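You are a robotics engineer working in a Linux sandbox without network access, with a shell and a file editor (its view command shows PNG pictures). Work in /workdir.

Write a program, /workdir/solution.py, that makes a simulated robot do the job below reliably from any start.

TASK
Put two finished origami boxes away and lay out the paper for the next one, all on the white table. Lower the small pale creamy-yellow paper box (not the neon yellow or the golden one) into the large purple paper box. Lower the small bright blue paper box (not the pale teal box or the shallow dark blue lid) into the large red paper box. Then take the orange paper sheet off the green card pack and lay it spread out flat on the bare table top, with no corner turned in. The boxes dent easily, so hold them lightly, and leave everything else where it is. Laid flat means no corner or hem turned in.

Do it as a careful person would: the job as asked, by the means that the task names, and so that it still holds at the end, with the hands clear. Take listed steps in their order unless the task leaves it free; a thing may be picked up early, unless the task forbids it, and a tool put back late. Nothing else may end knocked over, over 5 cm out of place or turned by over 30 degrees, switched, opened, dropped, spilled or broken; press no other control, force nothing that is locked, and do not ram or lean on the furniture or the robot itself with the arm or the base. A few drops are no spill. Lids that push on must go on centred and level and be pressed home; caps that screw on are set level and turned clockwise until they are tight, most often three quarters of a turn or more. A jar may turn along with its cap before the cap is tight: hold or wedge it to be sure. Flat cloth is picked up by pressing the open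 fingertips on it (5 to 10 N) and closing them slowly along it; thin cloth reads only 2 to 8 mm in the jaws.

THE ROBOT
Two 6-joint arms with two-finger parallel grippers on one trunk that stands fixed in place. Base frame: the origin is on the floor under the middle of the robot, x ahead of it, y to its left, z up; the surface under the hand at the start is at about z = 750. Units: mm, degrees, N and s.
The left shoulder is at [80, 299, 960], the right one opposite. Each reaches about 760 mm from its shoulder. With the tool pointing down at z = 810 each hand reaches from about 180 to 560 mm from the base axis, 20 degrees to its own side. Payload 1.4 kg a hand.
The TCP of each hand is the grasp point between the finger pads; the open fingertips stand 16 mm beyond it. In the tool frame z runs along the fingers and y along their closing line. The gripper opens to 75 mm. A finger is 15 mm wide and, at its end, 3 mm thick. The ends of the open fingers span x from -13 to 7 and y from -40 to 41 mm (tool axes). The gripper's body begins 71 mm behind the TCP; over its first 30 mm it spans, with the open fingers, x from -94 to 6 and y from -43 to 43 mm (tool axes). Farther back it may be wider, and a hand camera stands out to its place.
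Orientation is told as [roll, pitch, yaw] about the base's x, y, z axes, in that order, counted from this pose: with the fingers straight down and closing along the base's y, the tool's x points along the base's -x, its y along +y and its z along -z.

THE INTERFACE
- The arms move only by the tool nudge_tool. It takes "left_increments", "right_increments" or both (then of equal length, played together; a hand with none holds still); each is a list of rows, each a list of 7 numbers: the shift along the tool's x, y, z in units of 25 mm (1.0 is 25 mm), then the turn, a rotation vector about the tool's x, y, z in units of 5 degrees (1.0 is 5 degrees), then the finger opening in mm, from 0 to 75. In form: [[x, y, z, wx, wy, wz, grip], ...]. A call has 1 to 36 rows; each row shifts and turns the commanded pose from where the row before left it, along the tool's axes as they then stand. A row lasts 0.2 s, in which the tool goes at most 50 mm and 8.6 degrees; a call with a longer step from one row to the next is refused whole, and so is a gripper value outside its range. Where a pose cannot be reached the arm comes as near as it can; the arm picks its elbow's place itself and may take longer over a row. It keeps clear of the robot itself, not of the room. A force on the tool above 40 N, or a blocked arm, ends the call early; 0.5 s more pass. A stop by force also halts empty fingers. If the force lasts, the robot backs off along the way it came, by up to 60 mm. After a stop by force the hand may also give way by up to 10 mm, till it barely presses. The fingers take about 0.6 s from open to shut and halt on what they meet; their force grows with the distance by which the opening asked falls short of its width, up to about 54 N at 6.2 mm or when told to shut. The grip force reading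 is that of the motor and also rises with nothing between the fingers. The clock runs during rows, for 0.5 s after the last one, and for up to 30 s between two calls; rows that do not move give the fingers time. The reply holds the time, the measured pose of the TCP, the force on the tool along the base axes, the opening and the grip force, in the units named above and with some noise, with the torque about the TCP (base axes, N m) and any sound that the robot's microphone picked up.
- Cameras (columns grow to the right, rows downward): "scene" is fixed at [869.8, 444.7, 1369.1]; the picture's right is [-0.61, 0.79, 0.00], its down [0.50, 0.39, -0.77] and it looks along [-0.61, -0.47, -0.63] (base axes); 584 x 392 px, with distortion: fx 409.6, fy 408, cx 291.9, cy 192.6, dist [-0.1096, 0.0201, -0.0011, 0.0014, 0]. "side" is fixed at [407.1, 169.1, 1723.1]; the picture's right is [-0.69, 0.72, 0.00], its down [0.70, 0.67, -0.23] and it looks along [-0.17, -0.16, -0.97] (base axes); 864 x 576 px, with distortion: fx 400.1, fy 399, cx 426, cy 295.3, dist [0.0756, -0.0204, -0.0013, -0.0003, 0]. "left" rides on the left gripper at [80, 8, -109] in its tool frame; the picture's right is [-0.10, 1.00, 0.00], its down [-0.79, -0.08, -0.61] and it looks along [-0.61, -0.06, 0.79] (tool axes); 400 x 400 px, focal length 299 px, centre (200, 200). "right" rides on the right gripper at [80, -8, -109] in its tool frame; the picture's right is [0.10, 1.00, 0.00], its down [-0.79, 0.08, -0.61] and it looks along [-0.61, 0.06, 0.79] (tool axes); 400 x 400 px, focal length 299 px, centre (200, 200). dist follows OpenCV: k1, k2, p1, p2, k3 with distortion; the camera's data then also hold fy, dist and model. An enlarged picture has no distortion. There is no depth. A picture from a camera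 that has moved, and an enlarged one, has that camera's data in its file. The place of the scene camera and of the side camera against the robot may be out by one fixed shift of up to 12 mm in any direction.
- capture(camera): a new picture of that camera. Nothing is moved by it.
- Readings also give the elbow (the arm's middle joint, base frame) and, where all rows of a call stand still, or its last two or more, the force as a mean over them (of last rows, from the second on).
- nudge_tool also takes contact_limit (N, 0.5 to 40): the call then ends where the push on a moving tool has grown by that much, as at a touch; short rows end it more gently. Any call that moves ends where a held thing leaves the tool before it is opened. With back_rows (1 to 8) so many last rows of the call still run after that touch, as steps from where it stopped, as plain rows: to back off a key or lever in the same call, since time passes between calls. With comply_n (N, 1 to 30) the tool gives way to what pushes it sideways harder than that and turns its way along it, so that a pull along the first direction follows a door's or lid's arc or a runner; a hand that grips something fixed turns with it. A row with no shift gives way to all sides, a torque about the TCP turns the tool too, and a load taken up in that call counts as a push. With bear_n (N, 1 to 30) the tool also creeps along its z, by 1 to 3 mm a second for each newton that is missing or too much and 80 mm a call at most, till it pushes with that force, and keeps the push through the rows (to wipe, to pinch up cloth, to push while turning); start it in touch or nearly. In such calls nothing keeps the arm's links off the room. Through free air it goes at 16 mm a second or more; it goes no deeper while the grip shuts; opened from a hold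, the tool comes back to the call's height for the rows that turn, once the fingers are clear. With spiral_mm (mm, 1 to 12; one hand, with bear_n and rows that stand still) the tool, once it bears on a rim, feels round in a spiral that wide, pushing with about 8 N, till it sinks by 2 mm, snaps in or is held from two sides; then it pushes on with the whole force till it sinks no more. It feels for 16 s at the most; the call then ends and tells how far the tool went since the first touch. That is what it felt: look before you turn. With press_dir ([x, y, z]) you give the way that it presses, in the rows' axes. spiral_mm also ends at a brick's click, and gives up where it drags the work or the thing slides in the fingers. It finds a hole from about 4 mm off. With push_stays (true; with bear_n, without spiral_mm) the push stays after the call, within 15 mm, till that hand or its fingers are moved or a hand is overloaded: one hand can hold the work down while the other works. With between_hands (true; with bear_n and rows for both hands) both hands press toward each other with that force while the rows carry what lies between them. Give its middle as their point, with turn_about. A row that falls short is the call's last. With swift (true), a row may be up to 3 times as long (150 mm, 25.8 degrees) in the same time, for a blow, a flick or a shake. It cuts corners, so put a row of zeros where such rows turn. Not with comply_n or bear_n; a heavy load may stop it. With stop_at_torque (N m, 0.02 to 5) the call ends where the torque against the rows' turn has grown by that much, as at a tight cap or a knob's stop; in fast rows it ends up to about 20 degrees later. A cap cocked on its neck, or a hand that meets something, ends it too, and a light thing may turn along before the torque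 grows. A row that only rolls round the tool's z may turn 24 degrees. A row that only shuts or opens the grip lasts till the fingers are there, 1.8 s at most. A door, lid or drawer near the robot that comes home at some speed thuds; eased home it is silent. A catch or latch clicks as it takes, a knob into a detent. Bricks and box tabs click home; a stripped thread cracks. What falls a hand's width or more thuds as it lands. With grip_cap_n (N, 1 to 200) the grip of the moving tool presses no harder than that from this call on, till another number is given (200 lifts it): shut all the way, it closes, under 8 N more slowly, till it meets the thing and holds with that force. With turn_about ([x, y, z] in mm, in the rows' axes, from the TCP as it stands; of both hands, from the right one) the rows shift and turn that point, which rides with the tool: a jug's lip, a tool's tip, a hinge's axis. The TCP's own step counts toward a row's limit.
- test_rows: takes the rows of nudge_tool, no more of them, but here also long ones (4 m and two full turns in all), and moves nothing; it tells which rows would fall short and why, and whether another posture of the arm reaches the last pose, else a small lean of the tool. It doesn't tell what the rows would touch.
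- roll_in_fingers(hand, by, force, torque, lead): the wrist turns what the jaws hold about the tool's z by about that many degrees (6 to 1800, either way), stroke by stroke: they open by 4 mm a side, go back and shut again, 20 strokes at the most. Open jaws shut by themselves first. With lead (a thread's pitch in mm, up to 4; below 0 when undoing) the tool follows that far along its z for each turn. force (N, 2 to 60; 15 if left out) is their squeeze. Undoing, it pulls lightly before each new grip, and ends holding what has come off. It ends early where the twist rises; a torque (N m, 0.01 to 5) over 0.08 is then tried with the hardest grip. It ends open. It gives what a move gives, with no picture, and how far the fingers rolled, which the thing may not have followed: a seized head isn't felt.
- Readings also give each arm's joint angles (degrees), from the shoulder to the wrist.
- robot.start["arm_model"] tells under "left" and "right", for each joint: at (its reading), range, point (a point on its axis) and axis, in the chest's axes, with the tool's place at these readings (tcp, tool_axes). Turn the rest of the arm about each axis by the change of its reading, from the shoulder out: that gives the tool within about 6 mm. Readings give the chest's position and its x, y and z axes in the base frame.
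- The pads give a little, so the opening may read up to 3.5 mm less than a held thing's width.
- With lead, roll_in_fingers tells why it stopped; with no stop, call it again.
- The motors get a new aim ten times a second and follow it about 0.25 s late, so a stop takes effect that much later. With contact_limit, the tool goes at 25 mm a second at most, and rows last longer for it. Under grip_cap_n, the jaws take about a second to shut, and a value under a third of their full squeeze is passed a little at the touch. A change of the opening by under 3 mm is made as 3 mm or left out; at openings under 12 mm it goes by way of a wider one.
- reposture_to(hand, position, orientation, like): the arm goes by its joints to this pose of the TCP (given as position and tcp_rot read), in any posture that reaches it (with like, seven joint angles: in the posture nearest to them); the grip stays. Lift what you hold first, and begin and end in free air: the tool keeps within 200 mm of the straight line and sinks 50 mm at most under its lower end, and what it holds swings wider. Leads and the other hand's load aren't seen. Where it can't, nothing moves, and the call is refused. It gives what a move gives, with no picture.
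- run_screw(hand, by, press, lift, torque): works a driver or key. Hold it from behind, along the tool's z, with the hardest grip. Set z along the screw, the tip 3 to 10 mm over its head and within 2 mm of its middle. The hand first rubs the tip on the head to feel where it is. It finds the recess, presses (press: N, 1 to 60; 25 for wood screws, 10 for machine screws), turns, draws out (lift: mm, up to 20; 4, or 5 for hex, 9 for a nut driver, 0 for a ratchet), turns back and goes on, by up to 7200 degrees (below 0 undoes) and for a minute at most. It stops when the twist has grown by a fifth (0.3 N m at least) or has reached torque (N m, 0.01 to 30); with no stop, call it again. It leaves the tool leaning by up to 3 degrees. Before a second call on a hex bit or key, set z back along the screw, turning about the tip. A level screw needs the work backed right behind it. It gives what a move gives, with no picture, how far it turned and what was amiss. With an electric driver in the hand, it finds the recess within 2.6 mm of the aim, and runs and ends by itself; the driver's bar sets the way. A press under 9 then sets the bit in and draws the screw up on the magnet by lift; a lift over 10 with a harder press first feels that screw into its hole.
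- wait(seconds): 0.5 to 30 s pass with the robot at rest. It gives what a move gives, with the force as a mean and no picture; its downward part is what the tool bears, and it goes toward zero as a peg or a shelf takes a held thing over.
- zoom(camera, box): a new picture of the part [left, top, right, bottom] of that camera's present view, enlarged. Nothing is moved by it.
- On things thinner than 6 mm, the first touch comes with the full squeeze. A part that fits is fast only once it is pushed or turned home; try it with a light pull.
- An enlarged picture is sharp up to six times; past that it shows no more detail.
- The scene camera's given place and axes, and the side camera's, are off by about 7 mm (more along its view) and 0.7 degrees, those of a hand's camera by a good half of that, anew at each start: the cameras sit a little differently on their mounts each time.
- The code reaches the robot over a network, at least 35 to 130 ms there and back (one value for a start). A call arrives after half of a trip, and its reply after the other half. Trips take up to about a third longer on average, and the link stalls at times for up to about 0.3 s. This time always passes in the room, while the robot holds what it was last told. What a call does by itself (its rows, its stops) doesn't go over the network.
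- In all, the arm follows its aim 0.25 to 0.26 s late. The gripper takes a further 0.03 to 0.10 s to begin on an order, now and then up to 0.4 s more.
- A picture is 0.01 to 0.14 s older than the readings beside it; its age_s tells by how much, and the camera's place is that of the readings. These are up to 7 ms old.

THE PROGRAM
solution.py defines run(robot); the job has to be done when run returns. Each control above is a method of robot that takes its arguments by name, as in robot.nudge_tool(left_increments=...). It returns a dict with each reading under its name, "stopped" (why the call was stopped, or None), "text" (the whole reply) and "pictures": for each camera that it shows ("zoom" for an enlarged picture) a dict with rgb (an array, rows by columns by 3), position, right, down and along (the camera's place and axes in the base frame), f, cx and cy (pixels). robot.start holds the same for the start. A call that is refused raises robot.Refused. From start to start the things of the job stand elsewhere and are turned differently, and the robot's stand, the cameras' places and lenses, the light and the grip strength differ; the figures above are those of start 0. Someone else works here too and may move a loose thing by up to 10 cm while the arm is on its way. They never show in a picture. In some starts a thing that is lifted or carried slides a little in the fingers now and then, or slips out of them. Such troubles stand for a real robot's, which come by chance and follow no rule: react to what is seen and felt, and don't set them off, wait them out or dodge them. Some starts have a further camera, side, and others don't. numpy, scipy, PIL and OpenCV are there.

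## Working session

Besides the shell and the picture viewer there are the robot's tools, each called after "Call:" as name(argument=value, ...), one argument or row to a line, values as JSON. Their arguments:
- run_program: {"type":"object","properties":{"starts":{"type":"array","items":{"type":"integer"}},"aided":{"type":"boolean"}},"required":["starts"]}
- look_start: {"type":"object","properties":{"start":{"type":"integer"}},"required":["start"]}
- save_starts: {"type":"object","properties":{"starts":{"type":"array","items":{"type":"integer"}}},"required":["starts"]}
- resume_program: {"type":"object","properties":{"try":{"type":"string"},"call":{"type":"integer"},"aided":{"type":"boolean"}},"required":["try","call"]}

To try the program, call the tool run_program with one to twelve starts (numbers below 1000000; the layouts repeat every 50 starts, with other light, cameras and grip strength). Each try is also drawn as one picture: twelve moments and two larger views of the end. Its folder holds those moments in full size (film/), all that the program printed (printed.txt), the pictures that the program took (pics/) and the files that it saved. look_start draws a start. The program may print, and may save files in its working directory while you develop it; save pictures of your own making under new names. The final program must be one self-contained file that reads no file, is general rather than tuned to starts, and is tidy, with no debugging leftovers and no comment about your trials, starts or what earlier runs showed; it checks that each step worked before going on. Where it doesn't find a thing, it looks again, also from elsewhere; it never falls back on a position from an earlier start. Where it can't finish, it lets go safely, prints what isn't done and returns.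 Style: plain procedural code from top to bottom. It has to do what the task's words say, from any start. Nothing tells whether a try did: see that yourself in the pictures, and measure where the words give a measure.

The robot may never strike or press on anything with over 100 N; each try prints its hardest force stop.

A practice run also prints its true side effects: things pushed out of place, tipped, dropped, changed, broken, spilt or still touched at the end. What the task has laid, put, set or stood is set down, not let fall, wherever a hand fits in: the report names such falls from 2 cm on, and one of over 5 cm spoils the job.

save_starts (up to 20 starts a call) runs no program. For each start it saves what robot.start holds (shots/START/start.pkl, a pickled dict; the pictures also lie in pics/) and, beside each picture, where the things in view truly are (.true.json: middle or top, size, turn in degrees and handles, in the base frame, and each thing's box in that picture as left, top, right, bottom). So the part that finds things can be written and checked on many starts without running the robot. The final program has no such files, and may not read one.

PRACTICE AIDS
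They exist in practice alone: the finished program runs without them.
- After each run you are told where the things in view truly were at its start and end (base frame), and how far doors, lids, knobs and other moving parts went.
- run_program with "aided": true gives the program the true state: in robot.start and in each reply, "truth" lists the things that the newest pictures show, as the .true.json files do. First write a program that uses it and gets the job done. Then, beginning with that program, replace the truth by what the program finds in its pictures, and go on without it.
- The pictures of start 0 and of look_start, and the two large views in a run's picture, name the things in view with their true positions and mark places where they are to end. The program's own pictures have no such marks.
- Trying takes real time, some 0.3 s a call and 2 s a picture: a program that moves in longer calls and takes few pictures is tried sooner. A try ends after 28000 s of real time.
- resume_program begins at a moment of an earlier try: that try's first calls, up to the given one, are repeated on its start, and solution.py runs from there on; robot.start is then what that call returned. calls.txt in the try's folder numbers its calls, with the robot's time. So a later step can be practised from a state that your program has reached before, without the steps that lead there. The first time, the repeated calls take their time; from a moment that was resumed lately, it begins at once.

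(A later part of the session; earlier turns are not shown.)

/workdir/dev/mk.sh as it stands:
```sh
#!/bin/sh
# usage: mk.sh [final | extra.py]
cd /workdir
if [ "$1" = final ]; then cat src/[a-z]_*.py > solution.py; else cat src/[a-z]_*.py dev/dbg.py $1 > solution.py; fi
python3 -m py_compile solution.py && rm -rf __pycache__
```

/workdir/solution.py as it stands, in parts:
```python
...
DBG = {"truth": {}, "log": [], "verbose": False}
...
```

```bash
cd /workdir && cat src/g_sheet.py src/z_run.py
```

```text
# ---------------------------------------------------------------- the sheet

def find_pack(picture, near):
    """The card pack at or near a point, or None.

    Little of it may show and its label is as white as the table, so nearness counts too.
    """
    signs = evidence(picture, "pack", ["sheet"])
    votes = np.maximum(signs, -0.3)
    best = (-np.inf, None, None)
    for heading in range(0, 180, 4):
        points = lattice(np.array([near[0], near[1], TABLE + 7]), heading, 4, 60)
        shares = cv2.blur(sample(votes, project(picture, points)), (37, 53))
        scores = (shares - np.linalg.norm(points - points[60, 60], axis=2) / 1000)[27:-27, 27:-27]
        cell = np.unravel_index(scores.argmax(), scores.shape)
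        if scores[cell] > best[0]:
            best = (scores[cell], points[27:, 27:][cell] - UP * 7, turn("z", heading))
    pack = refine(picture, signs, "pack", *best[1:], (8, 8, 0.1, 0.1, 0.1, 3))
    return pack if pack["match"] > 0.4 and pack["seen"] > 0.06 else None


def drape(pack, points):
    """The height of the sheet at points on or beside the pack."""
    return TABLE + SIZE["pack"][2] * np.clip(1 - gap_to(pack, points) / 70, 0, 1)


def sight_sheet(picture, near, pack):
    """The sheet and the pack as one picture shows them, or Nones."""
    sheet = locate(picture, "sheet", TABLE + 7, near, 220)
    if merit(sheet) < 0.7:
        return None, None
    pack = find_pack(picture, (pack or sheet)["at"]) or pack
    if pack is None:
        return None, None
    heights = drape(pack, corners("sheet", sheet["at"], sheet["axes"]))
    at = ground(picture, project(picture, sheet["at"]), heights.mean())
    slant = (0.5 if picture["fixed"] else 3) + np.ptp(heights) / 4
    signs = evidence(picture, "sheet")
    return refine(picture, signs, "sheet", at, sheet["axes"], (9, 9, 0.1, slant, slant, 5)), pack


def register(picture, seen, sheet):
    """The picture with its camera shifted, so that it shows the sheet where another does."""
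    swing = sheet["axes"] @ facing(seen["axes"], heading_of(sheet["axes"])).T
    return dict(picture, axes=swing @ picture["axes"],
                position=sheet["at"] + swing @ (picture["position"] - seen["at"]))


def fringe(picture, points):
    """Which points the sheet, or the blur round it, hides in a picture."""
    mask = grow(coloured(picture, "sheet"), 4).astype(np.float32)
    return sample(mask, project(picture, points)) > 0.5


def surroundings(pictures, sheet, pack):
    """Maps on a grid round the sheet, in its own axes, for planning its way.

    room: the gap to anything but bare table that it would have with its middle there;
    toll: the cost of passing there; footing: that of pressing there, since a press near
    the pack's edge creases the sheet; raised: where the pack is.
    """
    points = lattice(sheet["at"] * [1, 1, 0] + UP * TABLE, heading_of(sheet["axes"]), CELL, 100)
    bare, taken = table_map(pictures, points)
    to_sheet, to_pack = gap_to(sheet, points), gap_to(pack, points)
    covered = to_sheet < 5
    for picture in pictures:
        covered |= (to_sheet < 35) & fringe(picture, points)
    taken &= ~covered
    free = ~without_crumbs(~bare & ~covered) & (to_pack > 0)
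    half = SIZE["sheet"][0] / 2
    room = ndimage.distance_transform_cdt(np.pad(free, 1))[1:-1, 1:-1] * CELL - half
    beside = ~free & (to_pack > 25)
    burden = 300.0 * (beside & taken) + 12 * beside + (to_pack < 0)
    bulky = ndimage.binary_opening(ndimage.binary_fill_holes(beside & taken), np.ones((5, 5)))
    graze = half + 14 - cv2.distanceTransform(np.uint8(~bulky), cv2.DIST_C, 3) * CELL
    toll = (1 + ndimage.uniform_filter(burden, int(2 * half / CELL) + 4)
            + 0.04 * np.clip(graze, 0, None) ** 2)
    footing = np.where(to_pack < 0, 2 * ramp(to_pack, -35, -20), 4 * ramp(to_pack, 100, 50))
    inner = np.s_[28:-28:2, 28:-28:2]
    return {"room": room[inner], "toll": toll[inner], "footing": footing[inner],
            "raised": to_pack[inner] < 0}


def neighbours(costs):
    """The least of the costs beside each cell, and of those across its corners."""
    padded = np.pad(costs, ((0, 0), (1, 1), (1, 1)), constant_values=np.inf)
    along = np.minimum(padded[:, :-2], padded[:, 2:])
    across = np.minimum(padded[:, 1:-1, :-2], padded[:, 1:-1, 2:])
    return np.minimum(along[..., 1:-1], across), np.minimum(along[..., :-2], along[..., 2:])


def pressing_costs(bot, maps, points):
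    """The ways of pressing on the sheet, and what each costs with its middle at each point."""
    presses, efforts = [], []
    for hand, (heading, lean) in itertools.product(HANDS, PRESS_POSES):
        axes = pointing(heading, lean)
        reach = np.maximum(*(strain(bot["arm"][hand], points.reshape(-1, 3) + UP * lift, axes)
                             for lift in (0, 45)))
        reach = reach.reshape(points.shape[:2]) + maps["footing"]
        if lean:
            reach = np.where(maps["raised"], reach + 0.5, np.inf)
        for cell in PRESS_CELLS if np.isfinite(reach).any() else ():
            presses.append((hand, axes, cell))
            efforts.append(maps["toll"] + (np.abs(cell).max() / 6) ** 4
                           + ndimage.shift(reach, np.negative(cell), order=0, cval=np.inf))
    return presses, np.array(efforts, np.float32)


def costs_to_go(efforts, room):
    """Spread the cost of the way from the roomy spots: while pressing, and once let go."""
    resting = (90 * ramp(room, 45, 13)).astype(np.float32)
    pressing = np.full_like(efforts, np.inf)
    for _ in range(90):
        loose = np.minimum(resting, pressing.min(0) + 25)
        straight, diagonal = neighbours(pressing)
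        cheaper = efforts + np.minimum(np.minimum(straight, diagonal + 0.41 * efforts), loose)
        if np.array_equal(cheaper, pressing):
            break
        pressing = cheaper
    return pressing, loose


def plan_stroke(bot, maps, sheet):
    """The first stroke on the cheapest way to a roomy spot, with that way's cost; or None.

    A stroke keeps one heading and one place on the sheet, and never crosses the pack's edge.
    """
    middle = len(maps["room"]) // 2
    points = lattice(sheet["at"], heading_of(sheet["axes"]), STRIDE, middle)
    presses, efforts = pressing_costs(bot, maps, points)
    if not presses:
        return None
    pressing, loose = costs_to_go(efforts, maps["room"])
    first_steps = neighbours(pressing[:, middle - 1:middle + 2, middle - 1:middle + 2])
    opening = efforts[:, middle, middle] + np.minimum(*first_steps)[:, 1, 1]
    if np.isinf(opening.min()):
        return None
    costs, (hand, axes, cell) = pressing[opening.argmin()], presses[opening.argmin()]
    route = [(middle, middle)]
    while True:
        row, column = route[-1]
        nearby = [(row + i, column + j) for i in (0, -1, 1) for j in (0, -1, 1) if i or j]
        onward = min((place for place in nearby if min(place) >= 0 and max(place) < len(costs)),
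                     key=lambda place: costs[place])
        if len(route) > 1 and loose[row, column] <= costs[onward]:
            break
        route.append(onward)
    return {"hand": hand, "axes": axes, "cost": opening.min(),
            "points": [points[row + cell[0], column + cell[1]] for row, column in route]}


def study(bot, sheet, pack):
    """Map the table round the sheet, from the more places the dearer its way seems.

    Returns the sheet, the pack, the maps and the stroke (None if there is none).
    """
    registered, maps, stroke = [], None, None
    around = [sheet["at"] + 130 * turn("z", angle)[:, 0] for angle in range(0, 360, 60)]
    places = [sheet["at"]] + sorted(around, key=lambda place: -apart(place, (0, 0)))
    views = itertools.chain(*(close_views(bot, place, 380) for place in places))
    for count, pictures in enumerate(views):
        for picture in pictures:
            seen, seen_pack = sight_sheet(picture, sheet["at"], pack)
            if seen and not registered:
                sheet, pack = seen, seen_pack
            if seen:
                registered.append(register(picture, seen, sheet))
        if registered:
            maps = surroundings(registered, sheet, pack)
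            stroke = plan_stroke(bot, maps, sheet)
            if stroke and stroke["cost"] < 140 + 25 * count:
                break
    return sheet, pack, maps, stroke


def aim_stroke(bot, maps, sheet, stroke, leeway):
    """Hover over the stroke's start and plan it anew from where the hand sees the sheet.

    The wrist has play, so the sheet's heading is kept and tells how far the hand is turned.
    None if the sheet is farther than the leeway from its mapped place: it may have been moved.
    """
    mapped, heading = sheet["at"], heading_of(sheet["axes"])
    for _ in range(4):
        hand, axes, start = stroke["hand"], stroke["axes"], stroke["points"][0]
        for back, height in ((60, 70), (30, 70), (0, 70), (0, 45), (0, 130)):
            hover = start + UP * height + turn("z", heading_of(axes)) @ [-back, 0, 0]
            widened = hover + np.outer((-20, 20), axes[:, 1])
            seen = (strain(bot["arm"][hand], widened, axes).max() < (3 if back else np.inf)
                    and go_to(bot, hand, hover, axes, OPEN) and follow(look(bot, hand), sheet))
            if seen:
                break
        else:
            return None
        twist, tip = wrap(heading - heading_of(facing(seen["axes"], heading))), tool(bot, hand)[0]
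        sheet = dict(sheet, at=tip + turn("z", twist) @ (seen["at"] - tip))
        if abs(twist) > 14 or apart(sheet["at"], mapped) > leeway:
            return None
        stroke = plan_stroke(bot, maps, sheet)
        if stroke is None or (stroke["hand"] == hand and np.allclose(stroke["axes"], axes)):
            break
    return stroke


def drag(bot, hand, axes, points):
    """Press the fingertips on the first point, draw them along the others, and lift."""
    if touch_down(bot, hand, points[0], axes):
        for point in points[:0:-5][::-1] + 2 * points[-1:]:
            tip, turned = tool(bot, hand)
            goal = np.array([*point[:2], tip[2]])
            if apart(tip, goal) > 3 and not glide(bot, hand, goal, turned, 12, **light_push(axes)):
                break
    rise(bot, hand, TABLE + 60, step=8)


def inspect(bot, sheet):
    """Look closely: is there bare table all along the sheet's edges, and does it lie flat?"""
    heading = heading_of(sheet["axes"])
    level = dict(sheet, at=sheet["at"] * [1, 1, 0] + UP * TABLE, axes=turn("z", heading))
    points = lattice(level["at"], heading, 2, 45)
    margin = np.abs(gap_to(level, points) - 6) < 1.5
    registered, flat = [], False
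    for pictures in close_views(bot, level["at"], 170):
        for picture in pictures:
            seen = follow(picture, level)
            if merit(seen) > 0.65:
                registered.append(register(picture, seen, level))
                flat |= min(seen["match"], seen["seen"]) > 0.93
        bare, taken = table_map(registered, points)
        for picture in registered:
            taken &= ~fringe(picture, points)
        if taken[margin].any():
            return False, flat
        if bare[margin].mean() > 0.9 and flat:
            break
    return bare[margin].mean() > 0.7, flat


def lay_sheet(bot):
    """Slide the sheet off the pack; True once it is seen flat with bare table all round."""
    pack, last = None, None
    for _ in range(16):
        sheet = find(bot, "sheet", overview(bot))
        if sheet is None:
            print("The orange sheet is nowhere to be seen.")
            return False
        if pack and gap_to(pack, sheet["at"]) > 40:
            clear, flat = inspect(bot, sheet)
            if clear:
                return flat
        sheet, pack, maps, stroke = study(bot, sheet, pack)
        if stroke is None:
            print("No way was found to slide the sheet to a bare spot.")
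            return False
        unmoved, last = last and apart(last["at"], sheet["at"]) < 20, sheet
        stroke = aim_stroke(bot, maps, sheet, stroke, 70 if unmoved else 33)
        if stroke:
            drag(bot, stroke["hand"], stroke["axes"], stroke["points"])
    return False


# ---------------------------------------------------------------- the job

def wake(robot):
    """Everything that the program keeps track of."""
    start = robot.start
    return {"robot": robot, "reading": start, "reading_at_start": start, "things": {},
            "arm": {hand: read_arm(start, hand) for hand in HANDS},
            "grip": {hand: float(min(start[hand + "_grip_width"], OPEN)) for hand in HANDS},
            "mount": {hand: np.zeros(3) for hand in HANDS},
            "lens": {camera: develop(picture) for camera, picture in start["pictures"].items()
                     if camera not in HANDS}}


def run(robot):
    bot = wake(robot)
    calibrate_hands(bot)
    for name, large in zip(SMALL, LARGE):
        if not stow(bot, name, large):
            print(f"Not done: the {name} box is not in the {large} box.")
    if not lay_sheet(bot):
        print("Not done: the orange sheet does not lie flat on the bare table.")
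    for hand in HANDS:
        park(bot, hand)
```

```bash
cd /workdir && ls runs | tail -30 && ls runs/039_start2019 && cat dev/s.sh dev/g.sh dev/b.sh && cat dev/dbg.py
```

```text
037_start335
037_start337
037_start338
037_start339
037_start345
037_start357
038_start2000
038_start2001
038_start2002
038_start2003
038_start2004
038_start2005
038_start2006
038_start2007
038_start2008
038_start2009
038_start2010
038_start2011
039_start2012
039_start2013
039_start2014
039_start2015
039_start2016
039_start2017
039_start2018
039_start2019
039_start2021
039_start2023
039_start2025
039_start2059
calls.txt
dbg.txt
film
film.png
log.pkl
pics
printed.txt
solution.py
#!/bin/sh
# usage: s.sh prefix  -> short summary of each run
for d in /workdir/runs/$1*; do echo "## $(basename $d)"; cat $d/printed.txt | cut -c1-150 | head -8; grep -E "===|PLAN|STROKE|MAP|LOWER|STOWED|LIFT|APPROACH|HEARD|STOPPED" $d/dbg.txt | sed -e 's/array//g' -e 's/  */ /g' -e 's/\[\([0-9]*\)|\([0-9]*\)\.[0-9]\]/\1|\2/' | cut -c1-110 | head -${2:-40} | tr '\n' ';'; echo; done
#!/bin/sh
# usage: g.sh run from to [pattern] : dbg lines between call numbers
awk -v a=$2 -v b=$3 '{split(substr($1,2),p,"|"); if (p[1]+0>=a && p[1]+0<=b) print}' /workdir/runs/$1/dbg.txt | grep -E "${4:-.}" | sed -e 's/array//g' -e 's/  */ /g' -e 's/\[\([0-9]*\)|\([0-9]*\)\.[0-9]\]/\1|/' -e 's/\[ /[/g' -e 's/ \]/]/g' -e 's/pale yellow/py/' | cut -c1-${5:-200}
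#!/bin/sh
# usage: b.sh run from to : box story
sh /workdir/dev/g.sh $1 $2 $3 "${4:-PLAN|APPROACH|LIFT|LOWER|INSIDE|STOW|hold|follow|find|HEARD|STOPPED|fingers}" 150 | sed -e "s/tip in box/t/" -e "s/follow /f/" -e "s/\\([0-9][0-9][0-9]\\)\\.[0-9]*/\\1/g"


# ================= development only =================
import pickle, time
np.set_printoptions(precision=1, suppress=True, linewidth=220)
DBG = {"truth": {}, "log": [], "verbose": False}
TRUE_NAMES = {'pale yellow':'pale yellow paper box','blue':'blue paper box','purple':'purple large paper box','red':'red large paper box','sheet':'orange paper sheet','pack':'sealed card pack'}
class Spy:
    def __init__(s, r): s.r = r; s.start = r.start; s.Refused = r.Refused; s.n = 0
    def __getattr__(s, k):
        f = getattr(s.r, k)
        def g(**kw):
            o = f(**kw); s.n += 1; DBG['n'] = s.n
            for t in o.get('truth', []): DBG['truth'][t['name']] = t
            DBG['fresh'] = [t['name'] for t in o.get('truth', [])]
            if o.get('heard'): dlog('HEARD', o['heard'])
            for key in o:
                if 'out of reach' in key: dlog('REACH', key, o[key])
            DBG['t'] = o.get('time_s', DBG.get('t'))
            return o
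        return g
DLINES = []
def tilt_of(axes): return np.degrees(np.arccos(np.clip(axes[2, 2], -1, 1)))
def dlog(*a): DLINES.append('[%s|%s] ' % (DBG.get('n'), DBG.get('t')) + ' '.join(str(x) for x in a))
def dtrue(n):
    t = DBG['truth'].get(TRUE_NAMES[n])
    if not t: return ''
    if n == 'sheet': return 'TRUE %s top %s open %s yaw %.0f' % (t['centre'], t['top_z'], t['lies_open'], (bearing(np.subtract(t['own_corners'][1], t['own_corners'][0])) + 45) % 90 - 45)
    return 'TRUE %s yaw %d tilt %s z %s' % (t['centre'][:2], (t['yaw'] + 45) % 90 - 45, t['tilt'], t['foot_top_z'])
def dthing(t):
    if t is None: return 'None'
    return '%s %s yaw %.0f up %s m %.2f s %.2f %s' % (t['name'], t['at'], (heading_of(t['axes']) + 45) % 90 - 45, np.degrees(t['axes'][:2, 2]), t.get('match', 0), t.get('seen', 0), dtrue(t['name']))
def dwrap(name, after):
    if name not in globals(): return
    f = globals()[name]
    def g(*a, **k):
        o = f(*a, **k); after(o, *a, **k); return o
    globals()[name] = g
def d_look(o, bot, cam, part=None):
    DBG['log'].append(dict(cam=cam, n=DBG['n'], pic={k: v for k, v in o.items() if k not in ('even', 'hue', 'saturation', 'value')}, fits=[], truth=dict(DBG['truth']), tool={h: tool(bot, h) for h in HANDS}, reading={k: v for k, v in bot['reading'].items() if k not in ('pictures', 'truth', 'arm_model')}))
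    o['entry'] = DBG['log'][-1]
def d_fit(pic, t):
    if t is not None and 'entry' in pic: pic['entry']['fits'].append({k: np.copy(v) if isinstance(v, np.ndarray) else v for k, v in t.items()})
dwrap('look', d_look)
dwrap('locate', lambda o, pic, *a, **k: d_fit(pic, o if merit(o) else None))
dwrap('follow', lambda o, pic, *a, **k: (dlog('  follow #%d' % (len(DBG['log']) - 1), dthing(o)), d_fit(pic, o)))
def d_hold(o, bot, hand, hold, pic, *a, **k):
    if o is None: return dlog('  hold None', dtrue(hold['name']))
    b = held_box(bot, hand, o); d_fit(pic, b); r = rate(pic, evidence(pic, b['name'], *a, **k), b['name'], b['at'], b['axes'])
    dlog('  hold #%d' % (len(DBG['log']) - 1), 'tip in box', b['axes'].T @ (tool(bot, hand)[0] - b['at']), 'pitch %.0f' % np.degrees(np.arcsin(o['axes'][2, 0])), 'F', bot['reading'][hand + '_grip_force'], dthing(r))
dwrap('check_hold', d_hold)
dwrap('find', lambda o, *a: dlog('find', dthing(o)))
dwrap('move', lambda o, bot, hand, tip, axes, *a, **k: dlog('    move', hand[0], tip, 'err', tool(bot, hand)[0] - tip, spin_between(axes, tool(bot, hand)[1]), '' if o else 'STOPPED ' + str(bot['reading']['stopped'])))
dwrap('set_fingers', lambda o, bot, hand, g, **k: dlog('    fingers', g, bot['reading'][hand + '_grip_width'], bot['reading'][hand + '_grip_force']))
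dwrap('plan_move', lambda o, bot, box, *a: dlog('PLAN', box['name'], o[0] and '%s h %.0f side %d lean %d cost %.2f' % (o[0]['hand'], wrap(o[0]['heading']), o[0]['side'], o[0]['lean'], o[0]['cost']), o[1] and (o[1]['name'], o[1]['at'])))
dwrap('approach', lambda o, *a: dlog('APPROACH', o[0] is not None, o[1]))
dwrap('lift', lambda o, *a: dlog('LIFT', 'ok' if o else 'FAILED'))
dwrap('plan_stroke', lambda o, bot, maps, sheet: dlog('STROKE', o and (o['hand'], round(heading_of(o['axes'])), round(tilt_of(-o['axes'])), o['points'][0], o['points'][-1], len(o['points']), int(o['cost']))))
dwrap('sight_sheet', lambda o, pic, *a: (dlog('sight #%d' % (len(DBG['log']) - 1), pic['camera'], dthing(o[0]), '|', dthing(o[1])), d_fit(pic, o[0]), d_fit(pic, o[1])))
dwrap('surroundings', lambda o, pics, sheet, pack: (dlog('MAP room', o['room'][36, 36], 'best', o['room'].max()), DBG['log'][-1].update(map=(table_map(pics, lattice(sheet['at'] * [1, 1, 0] + UP * TABLE, 0, 3, 140)), sheet, pack))))
dwrap('glide', lambda o, bot, hand, tip, axes, *a, **k: k.get('bear_n') and dlog('    drag', tip, 'at', tool(bot, hand)[0], bot['reading'][hand + '_tcp_rot'], bot['reading'][hand + '_force']))
dwrap('look_inside', lambda o, bot, n, seat: dlog('STOWED', bool(o[0]), bool(o[1]), dtrue(n)))
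dwrap('tap_down', lambda o, bot, seat: dlog('=== TAP'))
dwrap('inspect', lambda o, bot, s: dlog('=== INSPECT', o, dtrue('sheet')))
dwrap('stow', lambda o, bot, n, l: dlog('=== STOW', n, o))
dwrap('lay_sheet', lambda o, bot: dlog('=== SHEET', o))
dwrap('line_up', lambda o, *a: dlog('LOWER', o[1] is not None, 'held' if o[0] else 'SLIPPED'))
dwrap('contents', lambda o, pic, n, seat: (dlog('INSIDE', o and '%.2f %.3f' % o), pic['entry'].update(inside=(n, seat))))
dwrap('calibrate_hands', lambda o, bot: dlog('mount', bot['mount']))
_run = run
def run(robot):
    for t in robot.start.get('truth', []): DBG['truth'][t['name']] = t
    DBG['n'] = 0
    try: globals().get('dev_run', _run)(Spy(robot))
    finally:
        pickle.dump(DBG['log'], open('log.pkl', 'wb')); open('dbg.txt', 'w').write('\n'.join(DLINES) + '\n')
```

View /workdir/runs/039_start2019/film.png

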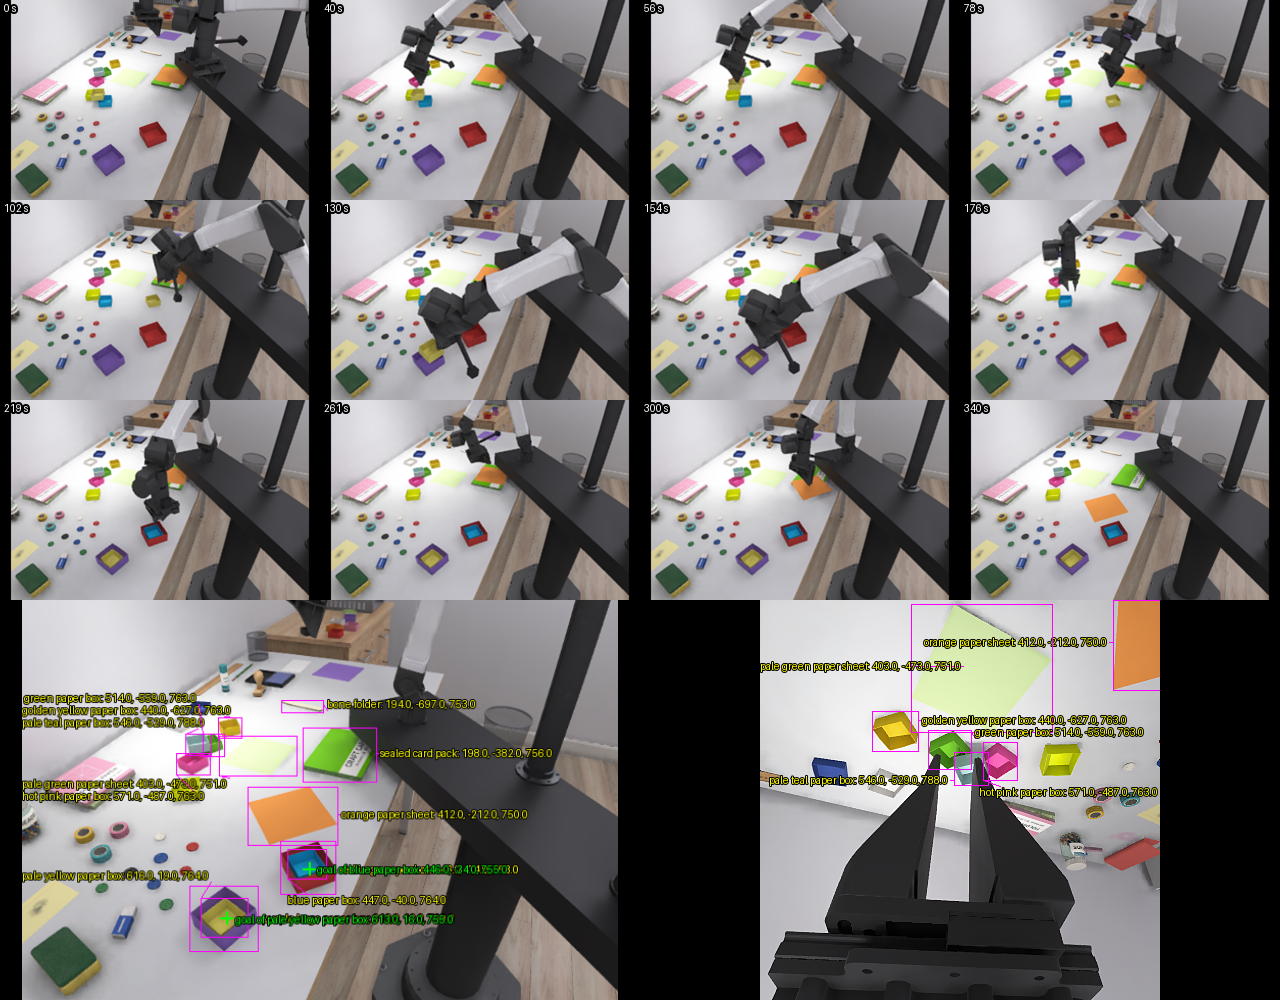

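```bash
cd /workdir && sh dev/s.sh 039_start2019 60; sh dev/g.sh 039_start2019 0 9999 "sight|drag|INSPECT" 170 | tail -40
```

```text
## 039_start2019
4|8 PLAN pale yellow right h -19 side -1 lean 24 cost 0.23 ('pale yellow', ([ 375., -225., 750.]));20|48 APPROACH True True;26|56 LIFT ok;35|68 LOWER True held;46|84 PLAN pale yellow left h -93 side -1 lean 44 cost 0.77 ('purple', ([631.2, 16.3, 748.9]));50|103 APPROACH True False;50|103 PLAN pale yellow left h -94 side -1 lean 40 cost 1.59 ('purple', ([631.2, 16.3, 748.9]));61|114 APPROACH True True;67|124 LIFT ok;75|138 LOWER True held;92|163 STOWED True True ;92|163 === STOW pale yellow True;94|163 PLAN blue right h 71 side 1 lean 12 cost 0.07 ('red', ([456.6, -31.1, 751.4]));108|185 APPROACH True True;112|191 LIFT ok;122|202 LOWER True held;140|226 STOWED True True ;140|226 === STOW blue True;144|226 MAP room -75.0 best 46.5;144|226 STROKE ('right', -30, 25, ([ 190.5, -438. , 762.5]), ([ 293.6, -360.6, 762.5]), 15, 93);147|235 STROKE ('right', 0, 0, ([ 198.9, -430.5, 775.3]), ([ 288.3, -341.3, 775.3]), 15, 94);151|242 STROKE ('right', 0, 25, ([ 194.4, -431.4, 766.3]), ([ 277.1, -336.3, 766.3]), 15, 95);153|248 STROKE ('right', 0, 0, ([ 196.3, -433.4, 775.4]), ([ 285.8, -344.2, 775.4]), 15, 94);156|255 STROKE ('right', 0, 25, ([ 194.2, -431.3, 766.2]), ([ 276.8, -336.2, 766.2]), 15, 95);171|284 MAP room -75.0 best 51.0;171|284 STROKE ('right', -45, 0, ([ 296.2, -257. , 755.6]), ([ 459.1, -178. , 755.6]), 19, 43);174|294 STROKE ('right', -45, 0, ([ 282.4, -257.1, 757.2]), ([ 445.4, -178.1, 757.2]), 19, 43);196|339 === INSPECT (np.True_, np.True_) ;196|339 === SHEET True;
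144| sight #45 scene sheet [199.7 -386.3 762.5] yaw -41 up [0.5 0.1] m 0.96 s 0.89 | pack [201.2 -384. 750.] yaw -45 up [0. 0.] m 0.76 s 0.23 
144| sight #45 side sheet [204.6 -382.9 762.5] yaw -41 up [-0.3 -0.1] m 0.94 s 0.80 | pack [204.3 -384. 750.] yaw -45 up [-0. -0.] m 0.67 s 0.15 
161| drag [211. -398.3 774.3] at [204.6 -403. 775.1] [-1.1, 27.0, 0.8] [-3.8, -1.3, 5.5]
162| drag [240.5 -364.3 775.1] at [236.7 -363.1 775.7] [-0.6, 27.7, 0.7] [-3.6, -1.1, 4.3]
163| drag [276.8 -336.2 775.7] at [276.2 -337.4 775.6] [-0.4, 27.8, 0.6] [-7.0, -0.5, 5.2]
171| sight #53 scene sheet [250.6 -301.5 755.6] yaw -1 up [2.3 3.5] m 0.93 s 0.97 | pack [199.1 -386.1 750.] yaw -45 up [-0. -0.] m 0.90 s 0.35 
171| sight #53 side sheet [256.2 -295.6 756.9] yaw 1 up [1.2 2.2] m 0.98 s 0.99 | pack [205. -382.9 750.] yaw -45 up [-0. -0.] m 0.89 s 0.38 
183| drag [309.7 -230.4 749.6] at [303.2 -232.9 749.8] [-0.4, 0.7, -44.6] [-5.4, -2.4, 5.8]
184| drag [355.3 -186. 749.8] at [357.4 -186.1 749.8] [0.0, 0.6, -44.7] [-4.5, -3.8, 4.4]
185| drag [400.4 -177.5 749.8] at [399.8 -174.5 749.5] [0.2, 0.9, -44.8] [-4.1, -1.2, 4.1]
186| drag [445.4 -178.1 749.5] at [446.2 -174.5 749.9] [0.6, 0.9, -44.9] [-7.2, -1.6, 4.4]
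187| drag [445.4 -178.1 749.9] at [448.2 -176.7 749.4] [1.0, 0.9, -45.0] [-3.5, 0.7, 4.6]
188| drag [445.4 -178.1 749.4] at [448. -176.9 749.2] [1.3, 1.2, -45.0] [3.8, 1.6, 5.6]
196| === INSPECT (np.True_, np.True_) 
```

```bash
cd /workdir && sh dev/mk.sh final && wc -l solution.py && awk 'length > 100' solution.py | wc -l && python3 - <<'E'
import ast,re
src=open('/workdir/solution.py').read()
t=ast.parse(src)
names=[n.name for n in t.body if isinstance(n,ast.FunctionDef)]
for n in t.body:
    if isinstance(n,ast.Assign):
        for x in ast.walk(n.targets[0]):
            if isinstance(x,ast.Name): names.append(x.id)
print([n for n in names if len(re.findall(r'\b'+n+r'\b',src))<2])
print(re.findall(r'open\(|pickle|truth|dlog|DBG',src))
E
python3 -m pyflakes solution.py 2>&1 | head; md5sum solution.py
```

```text
1385 solution.py
0
[]
[]
python3.13: No module named pyflakes
bdb927c45398f84ad699f06ddced5b03  solution.py
```

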